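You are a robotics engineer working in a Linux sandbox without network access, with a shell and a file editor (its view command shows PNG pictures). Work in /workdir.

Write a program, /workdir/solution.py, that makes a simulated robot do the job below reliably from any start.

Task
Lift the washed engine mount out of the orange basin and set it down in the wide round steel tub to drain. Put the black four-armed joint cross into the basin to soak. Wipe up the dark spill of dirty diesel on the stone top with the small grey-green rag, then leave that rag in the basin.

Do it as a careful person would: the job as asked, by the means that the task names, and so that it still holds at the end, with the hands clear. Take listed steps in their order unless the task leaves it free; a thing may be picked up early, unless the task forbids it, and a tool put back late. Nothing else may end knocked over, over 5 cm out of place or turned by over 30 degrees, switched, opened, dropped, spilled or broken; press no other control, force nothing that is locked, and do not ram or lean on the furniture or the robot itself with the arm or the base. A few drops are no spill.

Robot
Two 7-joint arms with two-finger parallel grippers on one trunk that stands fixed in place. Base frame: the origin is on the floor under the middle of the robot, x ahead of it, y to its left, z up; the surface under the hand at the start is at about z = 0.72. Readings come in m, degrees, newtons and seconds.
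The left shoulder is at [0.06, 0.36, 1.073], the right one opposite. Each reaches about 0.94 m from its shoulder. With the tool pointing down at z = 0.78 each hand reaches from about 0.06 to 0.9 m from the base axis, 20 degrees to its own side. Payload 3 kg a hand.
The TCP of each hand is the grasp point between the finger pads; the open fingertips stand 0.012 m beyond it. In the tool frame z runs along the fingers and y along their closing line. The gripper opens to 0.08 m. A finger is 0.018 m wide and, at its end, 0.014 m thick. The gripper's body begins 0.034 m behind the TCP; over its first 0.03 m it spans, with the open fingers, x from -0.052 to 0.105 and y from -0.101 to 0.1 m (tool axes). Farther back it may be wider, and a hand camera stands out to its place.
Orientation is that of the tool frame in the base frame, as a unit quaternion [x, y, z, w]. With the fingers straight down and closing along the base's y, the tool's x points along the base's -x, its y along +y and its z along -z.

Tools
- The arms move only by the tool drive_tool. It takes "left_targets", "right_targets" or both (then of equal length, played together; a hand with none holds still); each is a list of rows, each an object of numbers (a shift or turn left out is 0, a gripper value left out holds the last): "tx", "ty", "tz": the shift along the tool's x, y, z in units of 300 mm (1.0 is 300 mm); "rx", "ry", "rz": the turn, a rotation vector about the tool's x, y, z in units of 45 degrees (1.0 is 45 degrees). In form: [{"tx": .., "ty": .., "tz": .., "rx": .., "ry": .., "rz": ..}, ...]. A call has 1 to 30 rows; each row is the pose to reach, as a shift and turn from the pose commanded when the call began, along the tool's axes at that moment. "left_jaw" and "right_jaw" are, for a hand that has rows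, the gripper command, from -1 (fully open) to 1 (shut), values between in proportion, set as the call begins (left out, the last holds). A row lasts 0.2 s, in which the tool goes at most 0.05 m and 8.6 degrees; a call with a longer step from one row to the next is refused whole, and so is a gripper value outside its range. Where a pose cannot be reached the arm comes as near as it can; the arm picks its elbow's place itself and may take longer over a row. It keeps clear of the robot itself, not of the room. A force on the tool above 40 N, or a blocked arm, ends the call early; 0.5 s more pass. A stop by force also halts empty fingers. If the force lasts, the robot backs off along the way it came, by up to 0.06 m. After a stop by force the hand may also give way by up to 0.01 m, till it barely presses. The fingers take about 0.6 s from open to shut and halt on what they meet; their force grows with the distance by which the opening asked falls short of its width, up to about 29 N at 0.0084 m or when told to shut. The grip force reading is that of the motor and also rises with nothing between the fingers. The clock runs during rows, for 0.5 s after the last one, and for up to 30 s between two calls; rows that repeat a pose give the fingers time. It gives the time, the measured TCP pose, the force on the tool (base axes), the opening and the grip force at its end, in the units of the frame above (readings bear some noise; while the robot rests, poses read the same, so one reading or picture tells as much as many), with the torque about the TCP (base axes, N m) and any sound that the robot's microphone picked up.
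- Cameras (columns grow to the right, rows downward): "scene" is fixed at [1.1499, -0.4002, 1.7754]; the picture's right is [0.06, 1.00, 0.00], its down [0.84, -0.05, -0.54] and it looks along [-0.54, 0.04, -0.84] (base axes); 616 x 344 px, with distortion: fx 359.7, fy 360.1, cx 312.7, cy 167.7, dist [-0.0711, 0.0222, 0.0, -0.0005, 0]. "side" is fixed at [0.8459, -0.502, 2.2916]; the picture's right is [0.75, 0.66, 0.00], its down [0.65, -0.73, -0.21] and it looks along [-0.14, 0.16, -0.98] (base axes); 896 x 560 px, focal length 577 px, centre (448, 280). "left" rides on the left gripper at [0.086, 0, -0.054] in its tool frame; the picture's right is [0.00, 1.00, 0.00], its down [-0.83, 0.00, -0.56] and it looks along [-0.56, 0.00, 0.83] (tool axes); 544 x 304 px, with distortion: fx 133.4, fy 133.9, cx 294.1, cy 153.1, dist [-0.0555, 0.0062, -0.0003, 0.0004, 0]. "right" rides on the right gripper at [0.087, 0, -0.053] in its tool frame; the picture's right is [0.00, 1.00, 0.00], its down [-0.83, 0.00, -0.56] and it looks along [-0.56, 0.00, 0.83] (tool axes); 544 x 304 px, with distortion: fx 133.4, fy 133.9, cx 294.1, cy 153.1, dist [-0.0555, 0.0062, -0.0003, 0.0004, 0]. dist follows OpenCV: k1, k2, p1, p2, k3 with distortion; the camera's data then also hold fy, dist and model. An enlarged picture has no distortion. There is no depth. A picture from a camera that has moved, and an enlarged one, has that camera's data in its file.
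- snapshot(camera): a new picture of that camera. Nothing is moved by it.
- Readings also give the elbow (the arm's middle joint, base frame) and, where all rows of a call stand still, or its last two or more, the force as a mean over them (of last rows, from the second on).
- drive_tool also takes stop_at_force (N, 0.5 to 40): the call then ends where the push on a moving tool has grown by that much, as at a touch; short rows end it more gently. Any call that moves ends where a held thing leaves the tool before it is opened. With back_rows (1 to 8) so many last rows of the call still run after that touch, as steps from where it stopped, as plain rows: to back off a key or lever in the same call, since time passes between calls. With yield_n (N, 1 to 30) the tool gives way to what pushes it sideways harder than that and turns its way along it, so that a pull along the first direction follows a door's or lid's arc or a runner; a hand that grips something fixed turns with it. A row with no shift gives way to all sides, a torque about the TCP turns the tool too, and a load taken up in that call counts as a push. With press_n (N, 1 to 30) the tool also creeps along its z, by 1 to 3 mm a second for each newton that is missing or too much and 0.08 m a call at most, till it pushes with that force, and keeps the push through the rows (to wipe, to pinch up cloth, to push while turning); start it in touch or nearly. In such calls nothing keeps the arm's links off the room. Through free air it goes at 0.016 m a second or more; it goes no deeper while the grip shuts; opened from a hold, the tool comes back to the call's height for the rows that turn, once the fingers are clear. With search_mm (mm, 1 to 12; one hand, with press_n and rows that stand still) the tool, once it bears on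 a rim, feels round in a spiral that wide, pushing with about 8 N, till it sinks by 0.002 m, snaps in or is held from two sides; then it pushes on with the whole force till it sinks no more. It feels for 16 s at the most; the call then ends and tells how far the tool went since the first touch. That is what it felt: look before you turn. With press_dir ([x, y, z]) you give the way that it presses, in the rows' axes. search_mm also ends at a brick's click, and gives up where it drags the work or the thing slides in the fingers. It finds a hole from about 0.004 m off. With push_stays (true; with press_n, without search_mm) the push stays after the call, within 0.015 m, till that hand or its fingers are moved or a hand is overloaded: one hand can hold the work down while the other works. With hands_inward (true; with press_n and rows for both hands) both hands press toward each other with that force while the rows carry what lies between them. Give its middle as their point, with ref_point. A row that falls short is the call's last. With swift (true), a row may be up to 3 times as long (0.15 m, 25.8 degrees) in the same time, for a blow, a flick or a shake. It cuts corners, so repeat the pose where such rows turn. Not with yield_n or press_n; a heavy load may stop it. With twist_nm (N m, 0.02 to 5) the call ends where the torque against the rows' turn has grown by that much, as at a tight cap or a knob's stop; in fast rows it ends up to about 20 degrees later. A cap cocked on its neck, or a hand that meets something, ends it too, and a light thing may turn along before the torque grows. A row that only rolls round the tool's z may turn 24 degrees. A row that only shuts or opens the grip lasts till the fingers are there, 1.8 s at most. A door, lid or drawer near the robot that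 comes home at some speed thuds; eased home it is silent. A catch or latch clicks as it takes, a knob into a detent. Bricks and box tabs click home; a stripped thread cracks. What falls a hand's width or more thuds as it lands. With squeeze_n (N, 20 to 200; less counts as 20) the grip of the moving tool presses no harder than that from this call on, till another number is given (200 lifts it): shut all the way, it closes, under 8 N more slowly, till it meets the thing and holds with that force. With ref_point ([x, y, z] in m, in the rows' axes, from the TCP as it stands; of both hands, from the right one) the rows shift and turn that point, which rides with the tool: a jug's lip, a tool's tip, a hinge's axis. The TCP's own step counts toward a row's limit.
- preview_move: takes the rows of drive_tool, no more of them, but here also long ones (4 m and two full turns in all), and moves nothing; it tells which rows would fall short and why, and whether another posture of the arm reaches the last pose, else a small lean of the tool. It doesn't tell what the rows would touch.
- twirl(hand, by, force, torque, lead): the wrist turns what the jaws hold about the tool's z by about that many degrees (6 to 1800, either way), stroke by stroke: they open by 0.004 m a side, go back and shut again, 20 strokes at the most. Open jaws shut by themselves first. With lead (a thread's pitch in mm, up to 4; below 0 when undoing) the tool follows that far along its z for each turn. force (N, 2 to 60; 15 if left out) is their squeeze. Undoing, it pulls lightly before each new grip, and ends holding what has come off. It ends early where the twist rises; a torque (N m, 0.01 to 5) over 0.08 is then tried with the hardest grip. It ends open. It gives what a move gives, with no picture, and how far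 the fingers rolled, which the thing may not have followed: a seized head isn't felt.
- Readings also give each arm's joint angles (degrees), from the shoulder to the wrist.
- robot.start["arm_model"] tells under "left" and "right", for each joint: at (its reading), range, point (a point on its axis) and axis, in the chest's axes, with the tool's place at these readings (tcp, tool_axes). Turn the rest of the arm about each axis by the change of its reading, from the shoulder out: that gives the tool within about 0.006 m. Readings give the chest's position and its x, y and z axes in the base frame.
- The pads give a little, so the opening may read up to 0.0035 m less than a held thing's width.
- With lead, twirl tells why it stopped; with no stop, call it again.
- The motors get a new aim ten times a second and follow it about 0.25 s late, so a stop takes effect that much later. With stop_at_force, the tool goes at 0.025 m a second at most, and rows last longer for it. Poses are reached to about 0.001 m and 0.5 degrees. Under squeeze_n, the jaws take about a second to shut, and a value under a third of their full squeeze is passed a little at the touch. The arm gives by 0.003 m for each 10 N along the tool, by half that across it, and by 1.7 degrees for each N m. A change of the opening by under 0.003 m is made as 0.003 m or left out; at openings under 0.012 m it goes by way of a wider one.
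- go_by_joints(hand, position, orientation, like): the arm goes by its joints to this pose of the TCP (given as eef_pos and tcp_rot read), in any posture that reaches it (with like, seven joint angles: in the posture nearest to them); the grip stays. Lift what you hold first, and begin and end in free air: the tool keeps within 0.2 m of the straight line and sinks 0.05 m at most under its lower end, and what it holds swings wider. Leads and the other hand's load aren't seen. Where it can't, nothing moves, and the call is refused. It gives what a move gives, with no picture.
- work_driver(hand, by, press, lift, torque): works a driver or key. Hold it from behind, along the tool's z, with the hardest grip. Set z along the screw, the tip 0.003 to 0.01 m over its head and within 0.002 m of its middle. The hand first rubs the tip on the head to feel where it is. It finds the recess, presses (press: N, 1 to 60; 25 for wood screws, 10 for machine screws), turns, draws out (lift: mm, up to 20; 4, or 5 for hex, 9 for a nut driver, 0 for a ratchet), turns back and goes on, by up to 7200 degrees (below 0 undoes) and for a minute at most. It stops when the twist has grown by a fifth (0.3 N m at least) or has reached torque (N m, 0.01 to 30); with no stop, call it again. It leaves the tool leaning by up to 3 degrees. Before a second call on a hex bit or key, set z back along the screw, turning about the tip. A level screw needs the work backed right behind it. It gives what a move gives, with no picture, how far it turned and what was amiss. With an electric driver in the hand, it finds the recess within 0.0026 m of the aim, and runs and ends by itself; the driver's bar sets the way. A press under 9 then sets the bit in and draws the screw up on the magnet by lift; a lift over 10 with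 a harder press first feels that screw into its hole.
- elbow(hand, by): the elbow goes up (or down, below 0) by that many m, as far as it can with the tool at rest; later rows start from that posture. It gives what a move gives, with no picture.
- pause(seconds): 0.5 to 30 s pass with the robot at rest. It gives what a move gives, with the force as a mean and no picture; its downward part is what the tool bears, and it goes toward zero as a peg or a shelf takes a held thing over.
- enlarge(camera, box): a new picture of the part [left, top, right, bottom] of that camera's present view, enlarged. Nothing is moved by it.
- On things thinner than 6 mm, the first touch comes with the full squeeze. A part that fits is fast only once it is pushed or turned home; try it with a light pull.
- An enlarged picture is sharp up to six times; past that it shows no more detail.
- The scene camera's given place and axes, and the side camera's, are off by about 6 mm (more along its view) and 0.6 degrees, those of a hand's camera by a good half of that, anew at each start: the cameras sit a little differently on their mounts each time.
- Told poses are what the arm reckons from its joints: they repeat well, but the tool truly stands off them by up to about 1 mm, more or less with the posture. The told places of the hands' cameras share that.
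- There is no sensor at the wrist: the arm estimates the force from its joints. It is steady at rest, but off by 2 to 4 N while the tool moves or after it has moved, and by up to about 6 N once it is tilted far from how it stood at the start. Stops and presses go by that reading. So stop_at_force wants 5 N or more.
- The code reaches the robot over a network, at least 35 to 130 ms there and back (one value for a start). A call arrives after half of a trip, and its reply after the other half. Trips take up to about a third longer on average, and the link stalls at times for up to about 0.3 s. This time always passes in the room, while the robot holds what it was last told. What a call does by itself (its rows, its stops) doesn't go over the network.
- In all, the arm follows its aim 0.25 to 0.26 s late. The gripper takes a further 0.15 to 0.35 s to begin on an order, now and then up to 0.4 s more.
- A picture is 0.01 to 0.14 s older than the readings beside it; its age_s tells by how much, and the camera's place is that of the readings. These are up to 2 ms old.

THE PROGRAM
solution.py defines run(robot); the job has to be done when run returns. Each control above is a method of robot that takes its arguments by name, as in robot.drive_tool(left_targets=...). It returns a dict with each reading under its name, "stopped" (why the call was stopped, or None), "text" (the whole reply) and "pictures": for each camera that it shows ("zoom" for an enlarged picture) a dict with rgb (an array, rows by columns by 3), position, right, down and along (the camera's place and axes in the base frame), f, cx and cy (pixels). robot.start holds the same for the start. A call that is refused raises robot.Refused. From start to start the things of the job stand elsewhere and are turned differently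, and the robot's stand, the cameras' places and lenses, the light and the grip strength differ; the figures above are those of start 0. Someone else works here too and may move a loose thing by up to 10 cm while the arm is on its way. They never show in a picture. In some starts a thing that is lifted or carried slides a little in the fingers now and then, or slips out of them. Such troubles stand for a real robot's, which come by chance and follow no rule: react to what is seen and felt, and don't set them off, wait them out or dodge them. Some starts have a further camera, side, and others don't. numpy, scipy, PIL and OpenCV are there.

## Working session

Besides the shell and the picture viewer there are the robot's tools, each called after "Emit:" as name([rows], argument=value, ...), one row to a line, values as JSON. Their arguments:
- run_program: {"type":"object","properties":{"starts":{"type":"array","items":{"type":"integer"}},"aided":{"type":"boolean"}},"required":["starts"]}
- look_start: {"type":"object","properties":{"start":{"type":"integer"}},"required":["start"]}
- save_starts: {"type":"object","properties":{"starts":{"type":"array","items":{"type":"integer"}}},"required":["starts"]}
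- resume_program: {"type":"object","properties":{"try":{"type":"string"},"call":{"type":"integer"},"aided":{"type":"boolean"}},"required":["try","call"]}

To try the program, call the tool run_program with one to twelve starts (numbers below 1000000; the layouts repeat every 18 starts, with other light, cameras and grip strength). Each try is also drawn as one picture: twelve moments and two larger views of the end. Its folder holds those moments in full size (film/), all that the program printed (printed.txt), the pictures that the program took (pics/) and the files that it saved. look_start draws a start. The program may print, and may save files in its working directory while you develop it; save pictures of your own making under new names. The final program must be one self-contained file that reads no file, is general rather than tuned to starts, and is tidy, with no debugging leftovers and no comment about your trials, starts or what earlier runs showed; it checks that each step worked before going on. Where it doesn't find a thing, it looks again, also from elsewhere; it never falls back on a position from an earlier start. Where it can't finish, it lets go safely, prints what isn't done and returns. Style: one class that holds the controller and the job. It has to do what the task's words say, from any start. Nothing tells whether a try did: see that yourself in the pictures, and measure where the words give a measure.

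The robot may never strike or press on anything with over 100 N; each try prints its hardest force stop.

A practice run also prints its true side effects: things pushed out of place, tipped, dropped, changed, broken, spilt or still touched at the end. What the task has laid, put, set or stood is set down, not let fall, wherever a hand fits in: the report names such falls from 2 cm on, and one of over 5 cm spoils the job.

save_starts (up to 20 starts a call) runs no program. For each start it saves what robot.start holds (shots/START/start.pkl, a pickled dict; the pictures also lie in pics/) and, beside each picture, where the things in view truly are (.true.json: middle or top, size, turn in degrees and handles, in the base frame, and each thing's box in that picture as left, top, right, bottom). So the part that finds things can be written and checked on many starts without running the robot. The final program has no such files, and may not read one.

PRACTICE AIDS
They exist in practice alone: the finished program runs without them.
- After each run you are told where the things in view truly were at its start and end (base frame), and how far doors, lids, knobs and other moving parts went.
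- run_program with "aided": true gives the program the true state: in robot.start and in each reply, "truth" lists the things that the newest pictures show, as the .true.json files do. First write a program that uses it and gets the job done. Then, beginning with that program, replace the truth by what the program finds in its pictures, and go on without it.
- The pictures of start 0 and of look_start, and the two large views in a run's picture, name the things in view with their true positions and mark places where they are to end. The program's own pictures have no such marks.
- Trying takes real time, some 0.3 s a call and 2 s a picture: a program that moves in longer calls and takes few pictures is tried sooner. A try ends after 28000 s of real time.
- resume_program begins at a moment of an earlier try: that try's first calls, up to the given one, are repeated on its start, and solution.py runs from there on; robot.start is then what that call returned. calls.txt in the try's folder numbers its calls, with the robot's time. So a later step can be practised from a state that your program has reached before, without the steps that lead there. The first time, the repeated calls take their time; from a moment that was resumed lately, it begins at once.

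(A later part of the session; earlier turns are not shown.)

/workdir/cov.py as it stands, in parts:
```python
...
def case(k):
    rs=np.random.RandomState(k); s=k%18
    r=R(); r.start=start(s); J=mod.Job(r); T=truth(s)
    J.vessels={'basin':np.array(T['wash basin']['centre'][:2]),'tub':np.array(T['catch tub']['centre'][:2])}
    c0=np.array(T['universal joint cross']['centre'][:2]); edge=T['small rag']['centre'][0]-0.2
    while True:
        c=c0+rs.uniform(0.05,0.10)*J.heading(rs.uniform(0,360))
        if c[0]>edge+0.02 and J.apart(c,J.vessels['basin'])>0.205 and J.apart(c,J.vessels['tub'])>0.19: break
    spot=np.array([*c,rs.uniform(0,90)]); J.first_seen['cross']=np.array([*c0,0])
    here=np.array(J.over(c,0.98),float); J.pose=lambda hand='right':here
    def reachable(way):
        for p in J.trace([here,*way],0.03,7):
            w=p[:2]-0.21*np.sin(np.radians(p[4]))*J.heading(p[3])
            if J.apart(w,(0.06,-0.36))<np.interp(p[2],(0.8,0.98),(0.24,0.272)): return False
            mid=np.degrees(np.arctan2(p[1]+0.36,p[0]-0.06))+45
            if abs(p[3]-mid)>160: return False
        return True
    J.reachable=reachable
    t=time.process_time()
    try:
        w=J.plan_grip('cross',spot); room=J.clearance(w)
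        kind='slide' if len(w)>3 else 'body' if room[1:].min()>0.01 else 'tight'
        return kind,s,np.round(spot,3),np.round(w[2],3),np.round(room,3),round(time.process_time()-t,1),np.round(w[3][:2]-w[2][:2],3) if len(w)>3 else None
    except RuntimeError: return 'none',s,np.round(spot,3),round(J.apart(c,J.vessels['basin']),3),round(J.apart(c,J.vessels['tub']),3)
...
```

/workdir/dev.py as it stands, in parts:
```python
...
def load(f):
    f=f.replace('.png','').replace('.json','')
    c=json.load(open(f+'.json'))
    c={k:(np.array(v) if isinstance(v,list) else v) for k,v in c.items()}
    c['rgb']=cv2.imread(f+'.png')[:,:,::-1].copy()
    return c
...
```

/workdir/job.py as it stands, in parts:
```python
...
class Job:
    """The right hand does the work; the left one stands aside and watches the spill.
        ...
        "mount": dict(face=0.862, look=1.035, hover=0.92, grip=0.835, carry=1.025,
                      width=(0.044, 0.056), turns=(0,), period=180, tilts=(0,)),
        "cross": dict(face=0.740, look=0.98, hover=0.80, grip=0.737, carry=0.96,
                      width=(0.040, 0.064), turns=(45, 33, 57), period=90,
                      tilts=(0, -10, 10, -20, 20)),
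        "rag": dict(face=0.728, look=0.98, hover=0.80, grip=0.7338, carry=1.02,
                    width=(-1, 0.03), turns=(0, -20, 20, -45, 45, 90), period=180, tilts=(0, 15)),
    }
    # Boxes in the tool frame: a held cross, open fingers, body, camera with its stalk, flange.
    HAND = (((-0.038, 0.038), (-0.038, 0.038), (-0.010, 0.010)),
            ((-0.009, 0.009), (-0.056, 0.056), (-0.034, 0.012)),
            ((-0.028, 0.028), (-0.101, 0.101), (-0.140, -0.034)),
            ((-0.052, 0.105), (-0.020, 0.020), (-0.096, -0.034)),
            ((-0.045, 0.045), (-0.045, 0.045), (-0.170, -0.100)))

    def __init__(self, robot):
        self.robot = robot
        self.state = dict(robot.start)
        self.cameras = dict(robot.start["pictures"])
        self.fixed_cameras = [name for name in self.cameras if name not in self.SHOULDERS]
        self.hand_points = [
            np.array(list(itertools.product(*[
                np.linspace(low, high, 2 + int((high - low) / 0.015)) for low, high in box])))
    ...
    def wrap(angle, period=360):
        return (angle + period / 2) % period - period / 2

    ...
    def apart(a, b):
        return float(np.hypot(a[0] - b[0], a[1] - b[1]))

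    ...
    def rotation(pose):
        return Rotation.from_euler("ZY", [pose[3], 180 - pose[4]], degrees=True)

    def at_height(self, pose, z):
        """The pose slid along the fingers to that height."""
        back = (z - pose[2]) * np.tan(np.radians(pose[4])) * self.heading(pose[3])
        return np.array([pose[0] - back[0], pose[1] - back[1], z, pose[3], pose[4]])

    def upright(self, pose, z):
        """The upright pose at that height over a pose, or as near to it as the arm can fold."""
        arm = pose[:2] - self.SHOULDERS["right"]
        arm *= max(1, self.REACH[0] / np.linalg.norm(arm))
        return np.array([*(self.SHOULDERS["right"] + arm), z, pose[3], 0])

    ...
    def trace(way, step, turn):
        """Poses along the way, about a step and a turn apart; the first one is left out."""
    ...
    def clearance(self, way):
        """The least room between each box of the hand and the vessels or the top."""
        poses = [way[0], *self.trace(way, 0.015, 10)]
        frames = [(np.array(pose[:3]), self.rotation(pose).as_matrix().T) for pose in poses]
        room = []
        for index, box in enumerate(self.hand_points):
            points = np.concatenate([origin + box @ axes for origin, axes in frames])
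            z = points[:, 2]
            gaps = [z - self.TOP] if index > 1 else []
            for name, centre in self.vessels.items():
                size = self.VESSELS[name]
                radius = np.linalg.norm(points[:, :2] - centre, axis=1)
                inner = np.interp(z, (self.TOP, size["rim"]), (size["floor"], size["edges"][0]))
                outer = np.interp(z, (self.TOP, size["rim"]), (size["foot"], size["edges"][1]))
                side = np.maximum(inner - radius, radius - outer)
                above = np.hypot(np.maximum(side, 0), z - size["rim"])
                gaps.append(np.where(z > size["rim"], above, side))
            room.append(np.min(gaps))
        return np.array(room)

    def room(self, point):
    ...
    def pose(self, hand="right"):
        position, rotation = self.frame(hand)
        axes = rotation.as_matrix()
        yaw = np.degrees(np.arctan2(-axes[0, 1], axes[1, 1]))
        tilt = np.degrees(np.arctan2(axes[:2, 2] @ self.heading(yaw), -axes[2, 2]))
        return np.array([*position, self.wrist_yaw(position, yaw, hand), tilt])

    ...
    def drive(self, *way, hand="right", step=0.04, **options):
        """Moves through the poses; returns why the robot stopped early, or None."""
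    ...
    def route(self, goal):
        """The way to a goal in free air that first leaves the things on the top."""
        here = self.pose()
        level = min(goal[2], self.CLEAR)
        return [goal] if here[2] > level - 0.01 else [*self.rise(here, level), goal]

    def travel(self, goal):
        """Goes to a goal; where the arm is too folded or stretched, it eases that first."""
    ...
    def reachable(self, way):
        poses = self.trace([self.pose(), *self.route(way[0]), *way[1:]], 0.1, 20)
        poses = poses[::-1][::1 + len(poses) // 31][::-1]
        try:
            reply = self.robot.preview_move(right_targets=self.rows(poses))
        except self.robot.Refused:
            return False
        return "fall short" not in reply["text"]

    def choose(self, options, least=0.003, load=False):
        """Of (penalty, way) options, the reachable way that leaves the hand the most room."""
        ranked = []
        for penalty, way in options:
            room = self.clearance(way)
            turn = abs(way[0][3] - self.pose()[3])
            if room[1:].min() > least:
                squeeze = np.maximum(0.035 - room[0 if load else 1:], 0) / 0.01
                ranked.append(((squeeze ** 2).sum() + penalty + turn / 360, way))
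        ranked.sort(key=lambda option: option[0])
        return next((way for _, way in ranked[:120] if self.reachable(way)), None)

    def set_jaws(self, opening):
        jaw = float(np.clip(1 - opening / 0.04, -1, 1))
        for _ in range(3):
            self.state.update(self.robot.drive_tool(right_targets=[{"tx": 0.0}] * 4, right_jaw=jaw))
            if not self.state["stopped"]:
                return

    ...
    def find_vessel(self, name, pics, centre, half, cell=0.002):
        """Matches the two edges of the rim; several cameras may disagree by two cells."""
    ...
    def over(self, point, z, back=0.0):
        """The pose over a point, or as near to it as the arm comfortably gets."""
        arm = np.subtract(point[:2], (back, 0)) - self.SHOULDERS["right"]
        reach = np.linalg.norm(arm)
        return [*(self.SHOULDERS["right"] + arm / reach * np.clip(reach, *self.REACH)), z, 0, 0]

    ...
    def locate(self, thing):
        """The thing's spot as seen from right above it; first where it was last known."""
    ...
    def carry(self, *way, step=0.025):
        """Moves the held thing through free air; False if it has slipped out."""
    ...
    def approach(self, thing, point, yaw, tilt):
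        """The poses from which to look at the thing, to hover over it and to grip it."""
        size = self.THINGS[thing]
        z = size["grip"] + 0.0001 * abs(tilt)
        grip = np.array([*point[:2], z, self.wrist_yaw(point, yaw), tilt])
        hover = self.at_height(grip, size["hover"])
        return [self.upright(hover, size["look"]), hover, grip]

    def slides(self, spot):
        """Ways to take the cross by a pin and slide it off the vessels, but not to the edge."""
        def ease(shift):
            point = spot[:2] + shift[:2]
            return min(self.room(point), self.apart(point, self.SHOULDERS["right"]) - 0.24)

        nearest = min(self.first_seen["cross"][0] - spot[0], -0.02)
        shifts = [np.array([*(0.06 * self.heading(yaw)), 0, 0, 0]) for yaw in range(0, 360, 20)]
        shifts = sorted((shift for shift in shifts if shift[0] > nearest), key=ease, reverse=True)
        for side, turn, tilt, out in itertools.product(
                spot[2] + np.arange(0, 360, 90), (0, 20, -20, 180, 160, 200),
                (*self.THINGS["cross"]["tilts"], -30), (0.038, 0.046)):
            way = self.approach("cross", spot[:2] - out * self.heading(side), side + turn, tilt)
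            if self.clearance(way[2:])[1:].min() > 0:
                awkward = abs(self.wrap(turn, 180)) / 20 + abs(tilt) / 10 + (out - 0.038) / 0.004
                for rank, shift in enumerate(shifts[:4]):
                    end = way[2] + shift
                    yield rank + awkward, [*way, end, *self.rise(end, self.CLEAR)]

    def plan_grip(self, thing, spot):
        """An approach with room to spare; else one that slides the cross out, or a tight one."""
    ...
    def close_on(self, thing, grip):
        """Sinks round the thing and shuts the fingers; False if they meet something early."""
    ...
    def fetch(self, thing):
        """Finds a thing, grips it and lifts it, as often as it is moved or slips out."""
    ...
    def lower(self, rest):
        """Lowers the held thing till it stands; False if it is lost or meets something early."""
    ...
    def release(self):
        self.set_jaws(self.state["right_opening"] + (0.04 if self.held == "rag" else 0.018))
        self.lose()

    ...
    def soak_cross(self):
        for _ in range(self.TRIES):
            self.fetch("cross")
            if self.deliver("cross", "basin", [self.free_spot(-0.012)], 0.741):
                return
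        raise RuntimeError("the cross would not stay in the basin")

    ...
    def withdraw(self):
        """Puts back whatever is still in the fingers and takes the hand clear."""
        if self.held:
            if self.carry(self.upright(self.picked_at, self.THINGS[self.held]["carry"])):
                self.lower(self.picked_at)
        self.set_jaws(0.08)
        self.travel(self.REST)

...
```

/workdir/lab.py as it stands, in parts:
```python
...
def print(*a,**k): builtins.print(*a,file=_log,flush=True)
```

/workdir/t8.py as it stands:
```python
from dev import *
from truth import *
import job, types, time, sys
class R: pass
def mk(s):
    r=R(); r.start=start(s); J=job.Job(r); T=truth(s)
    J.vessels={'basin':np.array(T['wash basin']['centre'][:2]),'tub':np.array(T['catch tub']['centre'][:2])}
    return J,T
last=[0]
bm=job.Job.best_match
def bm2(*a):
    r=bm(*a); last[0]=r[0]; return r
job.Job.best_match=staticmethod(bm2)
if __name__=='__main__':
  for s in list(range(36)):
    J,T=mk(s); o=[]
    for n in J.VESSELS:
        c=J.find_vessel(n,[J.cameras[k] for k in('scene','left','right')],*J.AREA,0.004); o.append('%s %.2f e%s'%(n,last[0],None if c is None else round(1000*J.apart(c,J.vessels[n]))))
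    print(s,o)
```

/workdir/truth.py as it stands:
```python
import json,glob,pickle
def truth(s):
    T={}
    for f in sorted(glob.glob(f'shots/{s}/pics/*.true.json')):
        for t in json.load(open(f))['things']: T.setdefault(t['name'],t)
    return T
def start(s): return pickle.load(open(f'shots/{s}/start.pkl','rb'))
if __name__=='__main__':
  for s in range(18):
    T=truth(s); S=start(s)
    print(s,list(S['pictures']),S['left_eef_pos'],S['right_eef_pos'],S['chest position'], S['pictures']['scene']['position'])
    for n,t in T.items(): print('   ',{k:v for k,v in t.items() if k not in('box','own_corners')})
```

```bash
cd /workdir && cat > harness.py <<'E'

def run(robot):
    pics = {}
    for cam in ("scene", "left", "right"):
        r = robot.snapshot(camera=cam); pics[cam] = r["pictures"][cam]
    robot.start = {**robot.start, **r, "pictures": pics}
    job = Job(robot)
    job.vessels = {"basin": np.array(BASIN), "tub": np.array(TUB)}
    job.first_seen["cross"] = np.array([*FIRST, 0])
    job.places["cross"] = np.array(START)
    job.vacated = np.array([0.047, 0.003, 120])
    def truth():
        t = robot.snapshot(camera="right").get("truth") or []
        return [(np.round(x.get("centre", x.get("middle")), 3).tolist(), x.get("turn", x.get("yaw"))) for x in t if "cross" in x["name"]]
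    def put_home():
        rest = np.array([*HOME, job.picked_at[2], job.picked_at[3], job.picked_at[4]])
        job.carry(job.upright(rest, 0.96), job.at_height(rest, 0.80))
        if job.held and job.lower(rest):
            job.release()
        job.set_jaws(0.08)
    def plant(target):
        spot = job.locate("cross")
        target = np.array(target, float)
        plan = job.plan_grip("cross", target)
        g = plan[2]
        # the same grip on the cross where it lies, turned by the least
        d = job.wrap(spot[2] - target[2], 90)
        c, s = np.cos(np.radians(d)), np.sin(np.radians(d))
        off = np.array([[c, -s], [s, c]]) @ (g[:2] - target[:2])
        way = job.approach("cross", spot[:2] + off, g[3] + d, g[4])
        job.travel(way[0]); job.drive(way[1]); job.close_on("cross", way[2])
        up = np.array([0, 0, 0.003, 0, 0])
        via = plan[3] if len(plan) > 3 else g + 0.3 * (way[2] - g)
        stop = job.drive(job.pose() + up, via + up, g + up, g, step=0.006, stop_at_force=25)
        job.set_jaws(0.08)
        job.travel(job.over(target, 0.98))
        job.places["cross"] = target
        print("planted", target, "slide" if len(plan) > 3 else "body", np.round(g, 3), stop and stop[:60], truth())
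    for target in TARGETS:
        try:
            if target is not None:
                plant(target)
            t0 = job.state["time"]
            job.fetch("cross")
            print("  fetched", np.round(job.picked_at, 3), job.state["right_opening"], round(job.state["time"] - t0), "s")
            put_home()
        except RuntimeError as e:
            print("  FAILED", e, truth()); job.set_jaws(0.08)
    job.soak_cross(); job.withdraw()
E
cat > mkh.sh <<'E'
cat job.py tail.py > solution.py; echo "$1" >> solution.py; cat harness.py >> solution.py
E
sh mkh.sh "BASIN,TUB,FIRST,START,HOME=(0.57,-0.522),(0.7,-0.132),(0.34,-0.332),(0.384,-0.388),(0.40,-0.23)
TARGETS=[None,(0.377,-0.405,30.7),(0.404,-0.397,37.7),(0.25,-0.36,10),(0.245,-0.30,50),(0.41,-0.34,20),(0.30,-0.41,60),(0.355,-0.43,45)]"
```

```text
(no output)
```

Emit:
resume_program(try="027_start3002", call=51, aided=true)

```text
start 3002: the program crashed; ended at 547 s after 804 calls; force stops 0; side effects: joint cross on the floor; spilled 86 ml or g; joint cross was dropped, not set down; something was spilt; universal joint cross was let fall 71 cm into its place; picture: runs/031_start3002/film.png
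truly, at the start (base frame, m): engine mount middle [0.617, -0.519, 0.793], turned 120.0 degrees; catch tub middle [0.7, -0.132, 0.76], turned -90.0 degrees; universal joint cross middle [0.34, -0.332, 0.733], turned -90.0 degrees; wash basin middle [0.57, -0.522, 0.789], turned -90.0 degrees; small rag middle [0.422, -0.025, 0.729], its own corners [[0.389, -0.065, 0.72], [0.391, -0.065, 0.72], [0.39, -0.066, 0.723], [0.39, -0.062, 0.728]], 23% lying open; stud nut middle [0.61, -0.482, 0.832], turned 120.0 degrees; emery paper middle [0.507, -0.495, 0.734], its own corners [[0.501, -0.524, 0.724], [0.538, -0.491, 0.724], [0.512, -0.465, 0.724], [0.475, -0.498, 0.73]], 82% lying open; stud nut middle [0.646, -0.544, 0.832], turned 120.0 degrees; wash rag middle [0.529, -0.613, 0.733], its own corners [[0.5, -0.64, 0.75], [0.561, -0.643, 0.741], [0.559, -0.583, 0.724], [0.497, -0.582, 0.729]], 95% lying open
truly, at the end (base frame, m): engine mount middle [0.7, -0.118, 0.793], turned 180.0 degrees; catch tub middle [0.7, -0.132, 0.76], turned -90.0 degrees; universal joint cross middle [0.22, -0.306, 0.013], turned -27.0 degrees; wash basin middle [0.603, -0.558, 0.789], turned -90.0 degrees; small rag middle [0.422, -0.025, 0.729], its own corners [[0.389, -0.065, 0.72], [0.391, -0.065, 0.72], [0.39, -0.066, 0.723], [0.39, -0.062, 0.728]], 23% lying open; pebble middle [0.484, 0.621, 0.952], turned 42.0 degrees
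  FAILED the hand has no room to grip the cross [([0.384, -0.388, 0.733], -99.0)]
planted [ 0.377 -0.405 30.7  ] slide [  0.354  -0.365   0.739 -59.3    20.   ] None [([0.382, -0.401, 0.733], -104.0)]
  fetched [  0.374  -0.307   0.738 -68.     10.   ] 0.0556 80 s
planted [ 0.404 -0.397 37.7  ] slide [  0.376  -0.361   0.739 -52.3    20.   ] None [([0.405, -0.398, 0.733], -142.0)]
  fetched [  0.376  -0.297   0.738 -22.     10.   ] 0.0496 81 s
  FAILED the hand has no room to grip the cross [([0.4, -0.23, 0.733], -157.0)]
planted [ 0.245 -0.3   50.   ] slide [  0.269  -0.271   0.739  50.    -20.   ] None [([0.22, -0.306, 0.013], -27.0)]
  FAILED the cross is nowhere to be seen [([0.22, -0.306, 0.013], -27.0)]
  FAILED the cross is nowhere to be seen [([0.22, -0.306, 0.013], -27.0)]
  FAILED the cross is nowhere to be seen [([0.22, -0.306, 0.013], -27.0)]
  FAILED the cross is nowhere to be seen [([0.22, -0.306, 0.013], -27.0)]
Traceback (most recent call last):
  File "solution.py", line 965, in run
    job.soak_cross(); job.withdraw()
    ~~~~~~~~~~~~~~^^
  File "solution.py", line 893, in g
    try: r = fn(*a, **k)
             ~~^^^^^^^^^
  File "solution.py", line 768, in soak_cross
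    self.fetch("cross")
    ~~~~~~~~~~^^^^^^^^^
  File "solution.py", line 893, in g
    try: r = fn(*a, **k)
             ~~^^^^^^^^^
  File "solution.py", line 679, in fetch
    spot = self.locate(thing)
  File "solution.py", line 893, in g
    try: r = fn(*a, **k)
             ~~^^^^^^^^^
  File "solution.py", line 530, in locate
    raise RuntimeError(f"the {thing} is nowhere to be seen")
RuntimeError: the cross is nowhere to be seen
```

```bash
cd /workdir && grep -vE "best_match" runs/031_start3002/log.txt | awk '{ if ($0 ~ /reachable/) { if ($0 ~ /False/) f++; else {print "   (reach false x" f+0 ") true"; f=0} } else { if (f) print "   (reach false x" f ")"; f=0; print } }' | cut -c1-230 | head -120
```

```text
> fetch cross 
  set_jaws 0.080  -> None | t=71.5 p=[0.351,-0.362,0.98,-0.344,0.] F=[-0.1, -0.1, 1.4] o=0.08 g=0.0
  > locate cross 
    drive [0.384,-0.388,0.980,0,0]  -> None | t=72.2 p=[0.385,-0.388,0.98,0.229,-0.229] F=[-1.5, 1.5, 1.3] o=0.08 g=0.0
    find_cross <pic right> [0.384,-0.388] 0.120  -> [0.382,-0.393,80.]
  < locate  -> [0.382,-0.393,80.]
  choose  -> None
   (reach false x22) true
  choose  -> [[0.339,-0.381,0.98,-30.,0.],[0.335,-0.381,0.8,-30.,10.],[0.345,-0.386,0.738,-30.,10.],..]
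  drive [0.339,-0.381,0.98,-30.,0.]  -> None | t=76.2 p=[0.339,-0.381,0.98,-30.019,0.229] F=[1.6, 0.3, 1.4] o=0.08 g=0.0
  find_cross <pic right> [0.382,-0.393,80.] 0.030  -> [0.379,-0.39,80.]
  choose  -> None
   (reach false x35)
  choose  -> None
  choose  -> None
set_jaws 0.080  -> None | t=80.6 p=[0.339,-0.381,0.98,-29.797,0.088] F=[0.4, 0.7, 1.6] o=0.08 g=0.0
> locate cross 
  drive [0.379,-0.390,0.980,0,0]  -> None | t=82.2 p=[0.379,-0.39,0.981,0.,0.344] F=[1.6, 2.1, 0.6] o=0.08 g=0.0
  find_cross <pic right> [0.379,-0.39,80.] 0.120  -> [0.38,-0.393,80.]
< locate  -> [0.38,-0.393,80.]
choose  -> None
   (reach false x2) true
choose  -> [[0.342,-0.346,0.98,-59.3,0.],[0.342,-0.346,0.8,-59.3,20.],[0.354,-0.365,0.739,-59.3,20.],..]
drive [0.392,-0.326,0.98,-100.,0.]  -> None | t=87.0 p=[0.392,-0.326,0.979,-100.55,0.] F=[1.5, 0.1, -0.7] o=0.08 g=0.1
drive [0.392,-0.326,0.8,-100.,20.]  -> None | t=88.5 p=[0.392,-0.325,0.801,-99.764,20.094] F=[1.2, 1.6, 3.5] o=0.08 g=0.2
drive [0.388,-0.348,0.744,-100.,20.] step=0.003 stop_at_force=8 -> stopped in row 5 (right hand): the force on the tool changed by as much as was asked; the  | t=90.1 p=[0.391,-0.327,0.796,-99.711,19.909] F=[-2.5, 1.4, 6.4] o=0.08
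drive [0.391,-0.327,0.799,-99.711,19.909] [0.343,-0.306,0.742,-59.3,20.] [0.354,-0.365,0.742,-59.3,20.] [0.354,-0.365,0.739,-59.3,20.] step=0.006 stop_at_force=25 -> None | t=96.6 p=[0.353,-0.365,0.737,-59.525,19.6] F=[-0.1, 1.5, 
set_jaws 0.080  -> None | t=97.9 p=[0.353,-0.365,0.737,-59.525,19.6] F=[-0.1, 1.5, 0.9] o=0.08 g=0.1
drive [0.341,-0.346,0.8,-59.525,19.6] [0.341,-0.346,0.96,-59.525,0.] [0.377,-0.405,0.980,0,0]  -> None | t=101.5 p=[0.377,-0.406,0.98,0.228,-0.229] F=[1.7, 2.3, 1.1] o=0.08 g=0.0
> fetch cross 
  set_jaws 0.080  -> None | t=102.9 p=[0.377,-0.406,0.98,-0.115,-0.23] F=[2.0, 1.7, 0.4] o=0.08 g=0.1
  > locate cross 
    drive [0.377,-0.405,0.980,0,0]  -> None | t=103.7 p=[0.377,-0.406,0.981,0.458,0.458] F=[-0.4, 1.1, -1.4] o=0.08 g=0.2
    find_cross <pic right> [0.377,-0.405,30.7] 0.120  -> [0.378,-0.406,75.]
  < locate  -> [0.378,-0.406,75.]
  choose  -> None
   (reach false x27) true
  choose  -> [[0.338,-0.391,0.98,-35.,0.],[0.332,-0.39,0.8,-35.,10.],[0.341,-0.396,0.738,-35.,10.],..]
  drive [0.338,-0.391,0.98,-35.,0.]  -> None | t=108.0 p=[0.338,-0.39,0.98,-35.638,0.105] F=[1.3, 0.8, 1.0] o=0.08 g=0.0
  find_cross <pic right> [0.378,-0.406,75.] 0.030  -> [0.377,-0.403,75.]
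  choose  -> None
   (reach false x26) true
  choose  -> [[0.339,-0.388,0.98,-35.,0.],[0.331,-0.387,0.8,-35.,10.],[0.34,-0.393,0.738,-35.,10.],..]
  drive [0.339,-0.388,0.98,-35.,0.]  -> None | t=111.1 p=[0.339,-0.388,0.979,-34.804,-0.362] F=[1.3, 0.7, 0.8] o=0.08 g=0.1
  drive [0.331,-0.387,0.8,-35.,10.] step=0.030 -> the arm fell short | t=112.5 p=[0.336,-0.387,0.87,-34.838,6.127] F=[0.3, 1.4, -1.6] o=0.08 g=0.1
  set_jaws 0.080  -> None | t=113.9 p=[0.336,-0.387,0.87,-34.832,6.092] F=[0.3, 1.5, -0.5] o=0.08 g=0.1
  > locate cross 
    drive [0.336,-0.387,0.87,-34.832,6.092] [0.339,-0.387,0.96,-34.832,0.] [0.377,-0.403,0.980,0,0]  -> None | t=116.2 p=[0.378,-0.403,0.98,0.228,-0.343] F=[1.7, 1.3, 0.5] o=0.08 g=0.1
    find_cross <pic right> [0.377,-0.403,75.] 0.120  -> [0.378,-0.406,75.]
  < locate  -> [0.378,-0.406,75.]
  choose  -> None
   (reach false x27) true
  choose  -> [[0.338,-0.391,0.98,-35.,0.],[0.332,-0.39,0.8,-35.,10.],[0.341,-0.396,0.738,-35.,10.],..]
  drive [0.338,-0.391,0.98,-35.,0.]  -> None | t=120.5 p=[0.338,-0.39,0.98,-35.166,0.253] F=[0.7, 1.5, 0.7] o=0.08 g=0.0
  find_cross <pic right> [0.378,-0.406,75.] 0.030  -> [0.378,-0.404,75.]
  choose  -> None
   (reach false x26) true
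  choose  -> [[0.339,-0.389,0.98,-35.,0.],[0.332,-0.388,0.8,-35.,10.],[0.341,-0.394,0.738,-35.,10.],..]
  drive [0.339,-0.389,0.98,-35.,0.]  -> None | t=123.5 p=[0.338,-0.389,0.98,-35.023,0.397] F=[1.6, 1.0, -0.5] o=0.08 g=0.0
  drive [0.332,-0.388,0.8,-35.,10.] step=0.030 -> None | t=125.4 p=[0.333,-0.387,0.8,-34.915,9.646] F=[0.6, 1.2, 1.1] o=0.08 g=0.0
  find_cross <pic right> [0.378,-0.404,75.] 0.030 lenient=True -> [0.379,-0.404,75.]
  drive [0.341,-0.394,0.743,-35.,10.] step=0.003 stop_at_force=8 -> None | t=130.2 p=[0.341,-0.395,0.743,-34.878,9.87] F=[1.0, 0.1, 0.2] o=0.08 g=0.1
  drive [0.341,-0.394,0.738,-35.,10.] step=0.002 stop_at_force=6 -> None | t=131.6 p=[0.341,-0.394,0.738,-34.959,10.051] F=[1.3, 2.8, 2.0] o=0.08 g=0.1
  set_jaws 0  -> None | t=133.7 p=[0.341,-0.394,0.738,-35.068,10.048] F=[0.2, -0.7, -0.1] o=0.0176 g=22.5
  drive [0.352,-0.335,0.738,-35.,10.] step=0.005 stop_at_force=20 -> None | t=136.7 p=[0.352,-0.335,0.738,-35.068,10.048] F=[2.2, 0.6, 1.3] o=0.0176 g=21.8
  set_jaws 0.080  -> None | t=138.8 p=[0.352,-0.335,0.739,-35.065,10.157] F=[0.1, 0.8, 0.6] o=0.0796 g=0.1
  > locate cross 
    drive [0.343,-0.328,0.8,-35.065,10.157] [0.343,-0.328,0.96,-35.065,0.] [0.389,-0.345,0.980,0,0]  -> None | t=141.6 p=[0.389,-0.346,0.98,0.343,-0.228] F=[-0.7, 0.5, 0.0] o=0.0796 g=0.0
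    find_cross <pic right> [0.389,-0.345] 0.120  -> [0.386,-0.366,55.]
  < locate  -> [0.386,-0.366,55.]
  choose  -> None
   (reach false x0) true
  choose  -> [[0.346,-0.338,0.98,-35.,0.],[0.346,-0.338,0.8,-35.,10.],[0.355,-0.344,0.738,-35.,10.],..]
  drive [0.346,-0.338,0.98,-35.,0.]  -> None | t=144.7 p=[0.346,-0.338,0.98,-35.637,0.51] F=[1.2, 1.1, -0.7] o=0.0796 g=0.0
  find_cross <pic right> [0.386,-0.366,55.] 0.030  -> [0.385,-0.364,55.]
  choose  -> None
   (reach false x0) true
  choose  -> [[0.345,-0.336,0.98,-35.,0.],[0.345,-0.336,0.8,-35.,10.],[0.354,-0.342,0.738,-35.,10.],..]
  drive [0.345,-0.336,0.98,-35.,0.]  -> None | t=146.5 p=[0.345,-0.336,0.98,-34.804,0.069] F=[2.8, 0.9, 0.8] o=0.0796 g=0.1
  drive [0.345,-0.336,0.8,-35.,10.] step=0.030 -> None | t=148.2 p=[0.343,-0.336,0.8,-34.934,9.839] F=[-0.6, 0.4, 0.6] o=0.0796 g=0.1
  find_cross <pic right> [0.385,-0.364,55.] 0.030 lenient=True -> [0.387,-0.364,55.]
  drive [0.354,-0.342,0.743,-35.,10.] step=0.003 stop_at_force=8 -> None | t=153.0 p=[0.354,-0.342,0.742,-34.893,9.687] F=[1.3, 2.8, 0.8] o=0.0796 g=0.1
  drive [0.354,-0.342,0.738,-35.,10.] step=0.002 stop_at_force=6 -> None | t=154.2 p=[0.353,-0.341,0.739,-34.848,10.163] F=[1.1, 1.8, -0.4] o=0.0796 g=0.0
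  set_jaws 0  -> None | t=156.3 p=[0.353,-0.341,0.739,-34.707,10.047] F=[1.1, 2.2, 1.2] o=0.0176 g=21.8
  drive [0.343,-0.283,0.738,-35.,10.] step=0.005 stop_at_force=20 -> None | t=159.3 p=[0.344,-0.285,0.738,-35.206,10.272] F=[1.2, -1.5, 4.2] o=0.0176 g=22.0
  set_jaws 0.080  -> None | t=161.2 p=[0.343,-0.284,0.738,-35.276,10.131] F=[1.8, 1.3, 0.0] o=0.0796 g=0.0
  > locate cross 
    drive [0.334,-0.278,0.8,-35.276,10.131] [0.334,-0.278,0.96,-35.276,0.] [0.375,-0.306,0.980,0,0]  -> None | t=164.0 p=[0.376,-0.305,0.98,0.115,-0.344] F=[0.5, 2.0, 1.7] o=0.0796 g=0.0
    find_cross <pic right> [0.375,-0.306] 0.120  -> [0.376,-0.313,55.]
  < locate  -> [0.376,-0.313,55.]
   (reach false x0) true
  choose  -> [[0.372,-0.303,0.98,-68.,0.],[0.372,-0.303,0.8,-68.,10.],[0.376,-0.313,0.738,-68.,10.]]
  drive [0.372,-0.303,0.98,-68.,0.]  -> None | t=167.4 p=[0.372,-0.303,0.98,-68.238,0.318] F=[1.3, 1.0, 0.1] o=0.0796 g=0.1
  find_cross <pic right> [0.376,-0.313,55.] 0.030  -> [0.374,-0.307,55.]
   (reach false x0) true
  choose  -> [[0.37,-0.297,0.98,-68.,0.],[0.37,-0.297,0.8,-68.,10.],[0.374,-0.307,0.738,-68.,10.]]
  drive [0.37,-0.297,0.98,-68.,0.]  -> None | t=168.6 p=[0.369,-0.298,0.981,-67.666,-0.159] F=[0.9, 1.6, 0.6] o=0.0796 g=0.1
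  drive [0.37,-0.297,0.8,-68.,10.] step=0.030 -> None | t=170.3 p=[0.37,-0.297,0.799,-68.385,9.864] F=[-0.4, -0.9, 0.3] o=0.0796 g=0.0
  find_cross <pic right> [0.374,-0.307,55.] 0.030 lenient=True -> [0.375,-0.306,55.]
  drive [0.374,-0.307,0.743,-68.,10.] step=0.003 stop_at_force=8 -> None | t=175.1 p=[0.374,-0.308,0.743,-67.878,10.282] F=[0.8, 3.4, 1.4] o=0.0796 g=0.1
  drive [0.374,-0.307,0.738,-68.,10.] step=0.002 stop_at_force=6 -> None | t=176.4 p=[0.374,-0.307,0.738,-67.856,9.769] F=[-0.4, 2.5, 1.5] o=0.0796 g=0.1
  set_jaws 0  -> None | t=178.2 p=[0.374,-0.307,0.738,-67.761,9.774] F=[-0.4, 0.8, 1.5] o=0.0556 g=22.0
  drive [0.373,-0.304,0.756,-67.761,9.774] [0.37,-0.297,0.8,-67.761,9.774] [0.37,-0.297,0.96,-67.761,0.] step=0.020 -> None | t=181.1 p=[0.369,-0.297,0.96,-67.984,0.126] F=[2.3, -0.1, -1.5] o=0.0556 g=22.2
  still_held   -> True
< fetch  -> [0.374,-0.307,55.]
drive [0.4,-0.23,0.96,-68.,0.] [0.396,-0.22,0.8,-68.,10.] step=0.025 -> None | t=183.7 p=[0.396,-0.22,0.8,-67.901,9.903] F=[1.2, -0.6, -3.1] o=0.0556 g=21.8
still_held   -> True
drive [0.397,-0.223,0.783,-68.,10.] step=0.005 stop_at_force=10 -> None | t=185.0 p=[0.397,-0.222,0.783,-68.004,9.961] F=[0.7, 2.1, -2.0] o=0.0556 g=22.2
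still_held   -> True
drive [0.4,-0.23,0.73,-68.,10.] step=0.002 stop_at_force=6 -> stopped in row 26 (right hand): the force on the tool changed by as much as was asked; the | t=190.7 p=[0.4,-0.229,0.738,-67.96,9.895] F=[0.0, 1.1, -2.0] o=0.0556 g=22.
set_jaws 0.074  -> None | t=192.5 p=[0.4,-0.229,0.738,-67.96,9.895] F=[0.1, 1.0, 1.3] o=0.0736 g=0.1
set_jaws 0.080  -> None | t=194.2 p=[0.4,-0.229,0.738,-67.96,9.895] F=[0.0, 1.0, 1.3] o=0.0796 g=0.1
> locate cross 
  drive [0.395,-0.219,0.8,-67.96,9.895] [0.395,-0.219,0.96,-67.96,0.] [0.400,-0.229,0.980,0,0]  -> None | t=198.0 p=[0.399,-0.228,0.98,0.229,0.115] F=[1.3, 0.7, 2.1] o=0.0796 g=0.1
  find_cross <pic right> [0.4,-0.229] 0.120  -> [0.397,-0.239,60.]
< locate  -> [0.397,-0.239,60.]
choose  -> None
   (reach false x5) true
choose  -> [[0.362,-0.343,0.98,-52.3,0.],[0.362,-0.343,0.8,-52.3,20.],[0.376,-0.361,0.739,-52.3,20.],..]
drive [0.337,-0.205,0.98,-30.,0.]  -> None | t=200.8 p=[0.338,-0.205,0.979,-30.491,0.422] F=[0.5, 2.4, 0.3] o=0.0796 g=0.1
```

```bash
cd /workdir && grep -nE "stopped|fell short|^drive .*step=0.006|^> fetch|^< fetch" runs/031_start3002/log.txt | cut -c1-260 | head -40; cat > vb.py <<'E'
from t8 import *
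J,T=mk(14)
for f in sorted(glob.glob(sys.argv[1]+'/pics/*right.png')):
    p=load(f); c=J.find_vessel('basin',[p],np.array([0.57,-0.522]),0.1)
    print(f[-13:-10],None if c is None else np.round(c,3),end='; ')
E
python vb.py runs/031_start3002; grep -n snapshot runs/031_start3002/calls.txt | tr '\n' ';'
```

```text
1:> fetch cross 
87:drive [0.388,-0.348,0.744,-100.,20.] step=0.003 stop_at_force=8 -> stopped in row 5 (right hand): the force on the tool changed by as much as was asked; the  | t=90.1 p=[0.391,-0.327,0.796,-99.711,19.909] F=[-2.5, 1.4, 6.4] o=0.08 g=0.1
88:drive [0.391,-0.327,0.799,-99.711,19.909] [0.343,-0.306,0.742,-59.3,20.] [0.354,-0.365,0.742,-59.3,20.] [0.354,-0.365,0.739,-59.3,20.] step=0.006 stop_at_force=25 -> None | t=96.6 p=[0.353,-0.365,0.737,-59.525,19.6] F=[-0.1, 1.5, 0.9] o=0.08 g=0.1
91:> fetch cross 
161:  drive [0.331,-0.387,0.8,-35.,10.] step=0.030 -> the arm fell short | t=112.5 p=[0.336,-0.387,0.87,-34.838,6.127] F=[0.3, 1.4, -1.6] o=0.08 g=0.1
283:< fetch  -> [0.374,-0.307,55.]
288:drive [0.4,-0.23,0.73,-68.,10.] step=0.002 stop_at_force=6 -> stopped in row 26 (right hand): the force on the tool changed by as much as was asked; the | t=190.7 p=[0.4,-0.229,0.738,-67.96,9.895] F=[0.0, 1.1, -2.0] o=0.0556 g=22.0
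309:drive [0.357,-0.215,0.742,-29.9,20.258] [0.346,-0.309,0.742,-52.3,20.] [0.376,-0.361,0.742,-52.3,20.] [0.376,-0.361,0.739,-52.3,20.] step=0.006 stop_at_force=25 -> None | t=217.6 p=[0.376,-0.361,0.74,-52.323,20.086] F=[1.1, 2.0, -0.2] o=0.0176 g=21.9
312:> fetch cross 
424:< fetch  -> [0.376,-0.297,35.]
429:drive [0.4,-0.23,0.73,-22.,10.] step=0.002 stop_at_force=6 -> stopped in row 22 (right hand): the force on the tool changed by as much as was asked; the | t=313.1 p=[0.398,-0.229,0.743,-21.751,9.793] F=[-1.7, 0.3, -2.5] o=0.0496 g=21.8
430:drive [0.4,-0.23,0.73,-22.,10.] step=0.002 stop_at_force=6 -> stopped in row 2 (right hand): the force on the tool changed by as much as was asked; the  | t=314.0 p=[0.398,-0.229,0.743,-21.751,9.793] F=[-0.9, 1.0, -3.1] o=0.0496 g=21.5
805:drive [0.43,-0.218,0.742,24.851,-19.922] [0.326,-0.25,0.742,50.,-20.] [0.269,-0.271,0.742,50.,-20.] [0.269,-0.271,0.739,50.,-20.] step=0.006 stop_at_force=25 -> None | t=377.2 p=[0.27,-0.271,0.74,50.086,-19.898] F=[0.8, 2.4, 0.8] o=0.0224 g=22.6
808:> fetch cross 
067 [ 0.566 -0.532]; 132 [ 0.556 -0.516]; 148 [ 0.598 -0.568]; 341 [ 0.598 -0.568]; 664 [ 0.596 -0.568]; 800 [ 0.596 -0.568]; 820 [ 0.598 -0.566]; 841 [ 0.598 -0.566]; 861 [ 0.598 -0.566]; 881 [ 0.598 -0.566]; 7:7 4.4 s snapshot;9:9 7.3 s snapshot;26:26 33.4 s snapshot;27:27 33.4 s snapshot;30:30 45.8 s snapshot;31:31 45.9 s snapshot;52:52 70.0 s snapshot;53:53 70.0 s snapshot;54:54 70.1 s snapshot;118:118 79.2 s snapshot;131:131 101.5 s snapshot;310:310 223.2 s snapshot;626:626 340.5 s snapshot;760:760 383.3 s snapshot;779:779 413.1 s snapshot;798:798 446.9 s snapshot;817:817 479.8 s snapshot;836:836 513.3 s snapshot;
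```

```bash
cd /workdir && sed -n 60,72p runs/023_start2007/calls.txt | tr '\n' ';' && cat > probe1.py <<'E'

def run(robot):
    robot.start.setdefault("pictures", {})
    job = Job(robot)
    def basin():
        t = robot.snapshot(camera="scene")["truth"]
        x = [x for x in t if "basin" in x["name"]][0]
        return np.array(x.get("centre", x.get("middle"))[:2])
    job.drive([0.42, -0.62, 1.0, 0, 0])
    for yaw, tilt, zs in ((0, 0, (0.738, 0.76, 0.78, 0.80, 0.815, 0.83)), (20, 0, (0.738, 0.77, 0.81)), (-20, 0, (0.738, 0.77, 0.81)), (40, 0, (0.738, 0.81)), (-40, 0, (0.738, 0.81)), (0, 10, (0.738, 0.81))):
        for z in zs:
            b = basin(); job.vessels = {"basin": b}
            Rs = np.arange(0.33, 0.2, -0.001)
            model = next(R for R in Rs if job.clearance([np.array([b[0] - R, b[1], z, yaw, tilt])])[1:].min() < 0)
            job.drive([b[0] - model - 0.04, b[1], z, yaw, tilt])
            job.drive([b[0] - model - 0.012, b[1], z, yaw, tilt], step=0.01)
            stop = job.drive([b[0] - model + 0.04, b[1], z, yaw, tilt], step=0.0018, stop_at_force=5)
            p = job.pose(); b2 = basin()
            print(yaw, tilt, z, "model %.3f real %.3f" % (model, job.apart(p, b2)), "moved", np.round(b2 - b, 3), bool(stop), job.state["right_wrist_force"])
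            job.drive(p - (0.05, 0, 0, 0, 0))
E
python - <<'E'
s=open('job.py').read()
s=s[:s.index('def run(robot)')]
open('solution.py','w').write(s+open('probe1.py').read())
E
```

```text
60 95.6 s snapshot;61 97.3 s drive_tool;62 100.3 s drive_tool;63 100.3 s enlarge;64 104.1 s drive_tool;65 104.1 s enlarge;66 106.5 s drive_tool;67 108.4 s drive_tool;68 108.5 s enlarge;69 108.6 s preview_move;70 110.0 s drive_tool;71 110.0 s enlarge;72 110.2 s preview_move;
```

Emit:
resume_program(try="023_start2007", call=64, aided=true)

```text
start 2007: the program ran to its end; ended at 228 s after 109 calls; force stops 0; side effects: none; picture: runs/032_start2007/film.png
truly, at the start (base frame, m): engine mount middle [0.797, -0.617, 0.793], turned 120.0 degrees; catch tub middle [0.799, -0.189, 0.76], turned 98.0 degrees; universal joint cross middle [0.426, -0.53, 0.733], turned -139.0 degrees; wash basin middle [0.75, -0.62, 0.789], turned -90.0 degrees; small rag middle [0.522, -0.075, 0.729], its own corners [[0.489, -0.115, 0.72], [0.491, -0.115, 0.72], [0.49, -0.116, 0.723], [0.49, -0.112, 0.728]], 23% lying open
truly, at the end (base frame, m): engine mount middle [0.793, -0.169, 0.793], turned -180.0 degrees; catch tub middle [0.799, -0.189, 0.76], turned 98.0 degrees; universal joint cross middle [0.822, -0.634, 0.737], turned -134.0 degrees; wash basin middle [0.782, -0.621, 0.789], turned -89.0 degrees; small rag middle [0.522, -0.075, 0.729], its own corners [[0.489, -0.115, 0.72], [0.491, -0.115, 0.72], [0.49, -0.116, 0.723], [0.49, -0.112, 0.728]], 23% lying open; emery paper middle [0.72, -0.595, 0.734], its own corners [[0.713, -0.624, 0.724], [0.751, -0.59, 0.724], [0.724, -0.565, 0.724], [0.688, -0.599, 0.73]], 84% lying open; wash rag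 middle [0.743, -0.712, 0.733], its own corners [[0.715, -0.74, 0.75], [0.776, -0.741, 0.74], [0.772, -0.682, 0.724], [0.711, -0.682, 0.729]], 96% lying open; pebble middle [0.584, 0.571, 0.952], turned 42.0 degrees
0 0 0.738 model 0.262 real 0.266 moved [0.003 0.   ] True [-0.9, -0.8, 0.6]
0 0 0.76 model 0.271 real 0.258 moved [0.005 0.   ] True [-0.2, 0.9, 0.8]
0 0 0.78 model 0.268 real 0.274 moved [ 0.002 -0.001] True [0.4, 0.8, 0.2]
0 0 0.8 model 0.266 real 0.276 moved [0.002 0.   ] True [0.2, 0.6, -0.5]
0 0 0.815 model 0.267 real 0.241 moved [0.001 0.   ] True [-0.2, 0.9, 0.5]
0 0 0.83 model 0.226 real 0.227 moved [0.003 0.   ] True [-0.7, 1.1, -0.7]
20 0 0.738 model 0.273 real 0.269 moved [0.002 0.   ] True [0.6, -0.8, 1.4]
20 0 0.77 model 0.273 real 0.276 moved [0. 0.] True [-0.5, 0.3, 0.1]
20 0 0.81 model 0.275 real 0.275 moved [0. 0.] True [-1.1, 0.3, 0.5]
-20 0 0.738 model 0.273 real 0.264 moved [0.001 0.   ] True [-1.4, -0.1, 1.2]
-20 0 0.77 model 0.273 real 0.276 moved [0. 0.] True [-1.3, 1.4, -0.3]
-20 0 0.81 model 0.275 real 0.277 moved [0.002 0.   ] True [0.2, 1.2, 0.2]
40 0 0.738 model 0.295 real 0.293 moved [0.001 0.   ] True [-1.0, 0.6, 0.6]
40 0 0.81 model 0.298 real 0.288 moved [0.003 0.   ] True [-1.7, -0.4, 0.7]
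-40 0 0.738 model 0.295 real 0.277 moved [0.001 0.001] True [-0.5, 1.9, 1.0]
-40 0 0.81 model 0.298 real 0.288 moved [ 0.001 -0.001] True [1.9, 1.2, 0.1]
0 10 0.738 model 0.246 real 0.246 moved [0.002 0.   ] True [0.9, -0.9, -0.8]
0 10 0.81 model 0.262 real 0.233 moved [0.003 0.   ] True [0.4, 0.8, 0.5]
```

```bash
cd /workdir && cat > ik.py <<'E'
import pickle,numpy as np,job
from scipy.spatial.transform import Rotation as Ro
from scipy.optimize import least_squares
m=pickle.load(open('shots/0/start.pkl','rb'))['arm_model']['right']
at=np.array(m['at']);rng=np.array(m['range']);P=np.array(m['point']);A=np.array(m['axis']);tcp=np.array(m['tcp']);TA=np.array(m['tool_axes']).T
def fk(q):
    R=np.eye(3);t=np.zeros(3);pts=[]
    for i in range(7):
        pts.append(R@P[i]+t)
        Ri=Ro.from_rotvec(A[i]/np.linalg.norm(A[i])*np.radians(q[i]-at[i])).as_matrix()
        t=t+R@(P[i]-Ri@P[i]);R=R@Ri
    return R@tcp+t+(0,0,1.073),R@TA,np.array(pts)+(0,0,1.073)
def solve(pose,q0,margin=0):
    Rg=job.Job.rotation(pose).as_matrix()
    def f(q):
        p,R,_=fk(q); return np.r_[(p-pose[:3])*10,Ro.from_matrix(R@Rg.T).as_rotvec(),1e-5*(q-rng.mean(1))]
    r=least_squares(f,np.clip(q0,rng[:,0]+margin+.1,rng[:,1]-margin-.1),bounds=(rng[:,0]+margin,rng[:,1]-margin),x_scale=50,max_nfev=60)
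    return r.x,np.linalg.norm(f(r.x)[:6])
if __name__=='__main__':
  rs=np.random.RandomState(0)
  for pose in ([0.324,-0.375,0.80,-20,20],[0.30,-0.40,0.86,-15,20],[0.26,-0.38,0.80,0,0]):
    pose=np.array(pose,float);print(pose);seen=[]
    for k in range(60):
        q,e=solve(pose,rs.uniform(rng[:,0],rng[:,1]),2)
        if e<0.02:
            pts=fk(q)[2]
            if all(np.linalg.norm(pts[3]-s)>0.08 or np.linalg.norm(pts[4]-w)>0.05 for s,w in seen):
                seen.append((pts[3],pts[4]));print('  ',q.round(),'elbow',pts[3].round(2),'wrist',pts[4].round(2),'margin',np.minimum(q-rng[:,0],rng[:,1]-q).min().round())
E
python ik.py
```

```text
[  0.324  -0.375   0.8   -20.     20.   ]
   [-108.   29.   78.  172. -129.   30.  112.] elbow [ 0.08 -0.54  1.34] wrist [ 0.26 -0.44  1.01] margin 2.0
   [106.  38. -68. 170. 132.  22. -67.] elbow [ 0.07 -0.13  1.3 ] wrist [ 0.25 -0.26  0.98] margin 4.0
   [  85.   21.  -64.  164.  152.    9. -106.] elbow [ 0.15 -0.22  1.36] wrist [ 0.31 -0.28  1.  ] margin 10.0
   [-148.   -6.  144.  162. -162.    7. -181.] elbow [ 0.17 -0.35  1.38] wrist [ 0.33 -0.38  1.02] margin 2.0
[  0.3   -0.4    0.86 -15.    20.  ]
   [ -22.  -14.   37.  172.  138.   -2. -107.] elbow [ 0.07 -0.31  1.4 ] wrist [ 0.28 -0.31  1.06] margin 2.0
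   [ -21.  -12.    5.  167. -162.   -4. -199.] elbow [ 0.08 -0.36  1.4 ] wrist [ 0.3  -0.43  1.08] margin 2.0
[ 0.26 -0.38  0.8   0.    0.  ]
   [ -48.   12.   62.  169.  119.  -12. -107.] elbow [ 0.18 -0.39  1.37] wrist [ 0.29 -0.3   1.01] margin 5.0
   [  32.   11.  -56.  167. -125.  -11.  103.] elbow [ 0.19 -0.36  1.37] wrist [ 0.28 -0.47  1.01] margin 7.0
```

```bash
cd /workdir && python - <<'E'
s=open('job.py').read()
def rep(a,b):
    global s
    assert s.count(a)==1,a
    s=s.replace(a,b)
rep('''    # Boxes in the tool frame: a held cross, open fingers, body, camera with its stalk, flange.
''','''    # Boxes in the tool frame: a held cross, open fingers, body, camera, connector, flange.
''')
rep('''            ((-0.052, 0.105), (-0.020, 0.020), (-0.096, -0.034)),
            ((-0.045, 0.045), (-0.045, 0.045), (-0.170, -0.100)))
''','''            ((0.028, 0.105), (-0.020, 0.020), (-0.096, -0.034)),
            ((-0.055, -0.028), (-0.012, 0.012), (-0.096, -0.034)),
            ((-0.045, 0.045), (-0.022, 0.022), (-0.170, -0.100)))
''')
rep('''        """The least room between each box of the hand and the vessels or the top."""
''','''        """The least room that each box of the hand has; last, that of the folding arm."""
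''')
rep('''                outer = np.interp(z, (self.TOP, size["rim"]), (size["foot"], size["edges"][1]))
''','''                outer = np.interp(z, (self.TOP, lip), (size["foot"], size["edges"][1]))
''')
rep('''                size = self.VESSELS[name]
                radius = np.linalg''','''                size = self.VESSELS[name]
                lip = size["rim"] - 0.015
                radius = np.linalg''')
rep('''        return np.array(room)
''','''        wrists = [origin - 0.21 * axes[2] for origin, axes in frames]
        fold = min(self.apart(wrist, self.SHOULDERS["right"]) for wrist in wrists) - 0.24
        return np.array([*room, fold])
''')
rep('''        poses = self.trace([self.pose(), *self.route(way[0]), *way[1:]], 0.1, 20)
        poses = poses[::-1][::1 + len(poses) // 31][::-1]
        try:''','''        for step in (0.03, 0.05, 0.1, 0.2):
            poses = self.trace([self.pose(), *self.route(way[0]), *way[1:]], step, 200 * step)
            if len(poses) <= 30:
                break
        try:''')
rep('''                spot[2] + np.arange(0, 360, 90), (0, 20, -20, 180, 160, 200),
                (*self.THINGS["cross"]["tilts"], -30), (0.038, 0.046)):
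''','''                spot[2] + np.arange(0, 360, 90), (0, 18, -18, 35, -35, 180, 160, 200),
                (*self.THINGS["cross"]["tilts"], 5, -30), (0.038, 0.045, 0.051)):
''')
rep('''            if self.clearance(way[2:])[1:].min() > 0:
                awkward = abs(self.wrap(turn, 180)) / 20 + abs(tilt) / 10 + (out - 0.038) / 0.004
''','''            if self.clearance(way[1:])[1:].min() > 0:
                awkward = (self.wrap(turn, 180) / 15) ** 2 + abs(tilt) / 10 + (out - 0.038) / 0.003
''')
rep('ranked[:120]','ranked[:60]')
open('job.py','w').write(s)
s=open('cov.py').read()
s=s.replace("edge=T['small rag']['centre'][0]-0.2","edge=T['small rag']['centre'][0]-0.178")
s=s.replace("np.interp(p[2],(0.8,0.98),(0.24,0.272))","np.interp(p[2],(0.8,0.98),(0.243,0.272))")
open('cov.py','w').write(s)
E
awk 'length>100' job.py; export OMP_NUM_THREADS=1; time python cov.py job 1800
```

```text
Counter({'body': 1627, 'slide': 172, 'none': 1})
none 2 [ 0.509 -0.387 35.757] 0.271 0.24
real	4m34.458s
user	9m3.786s
sys	0m1.018s
```

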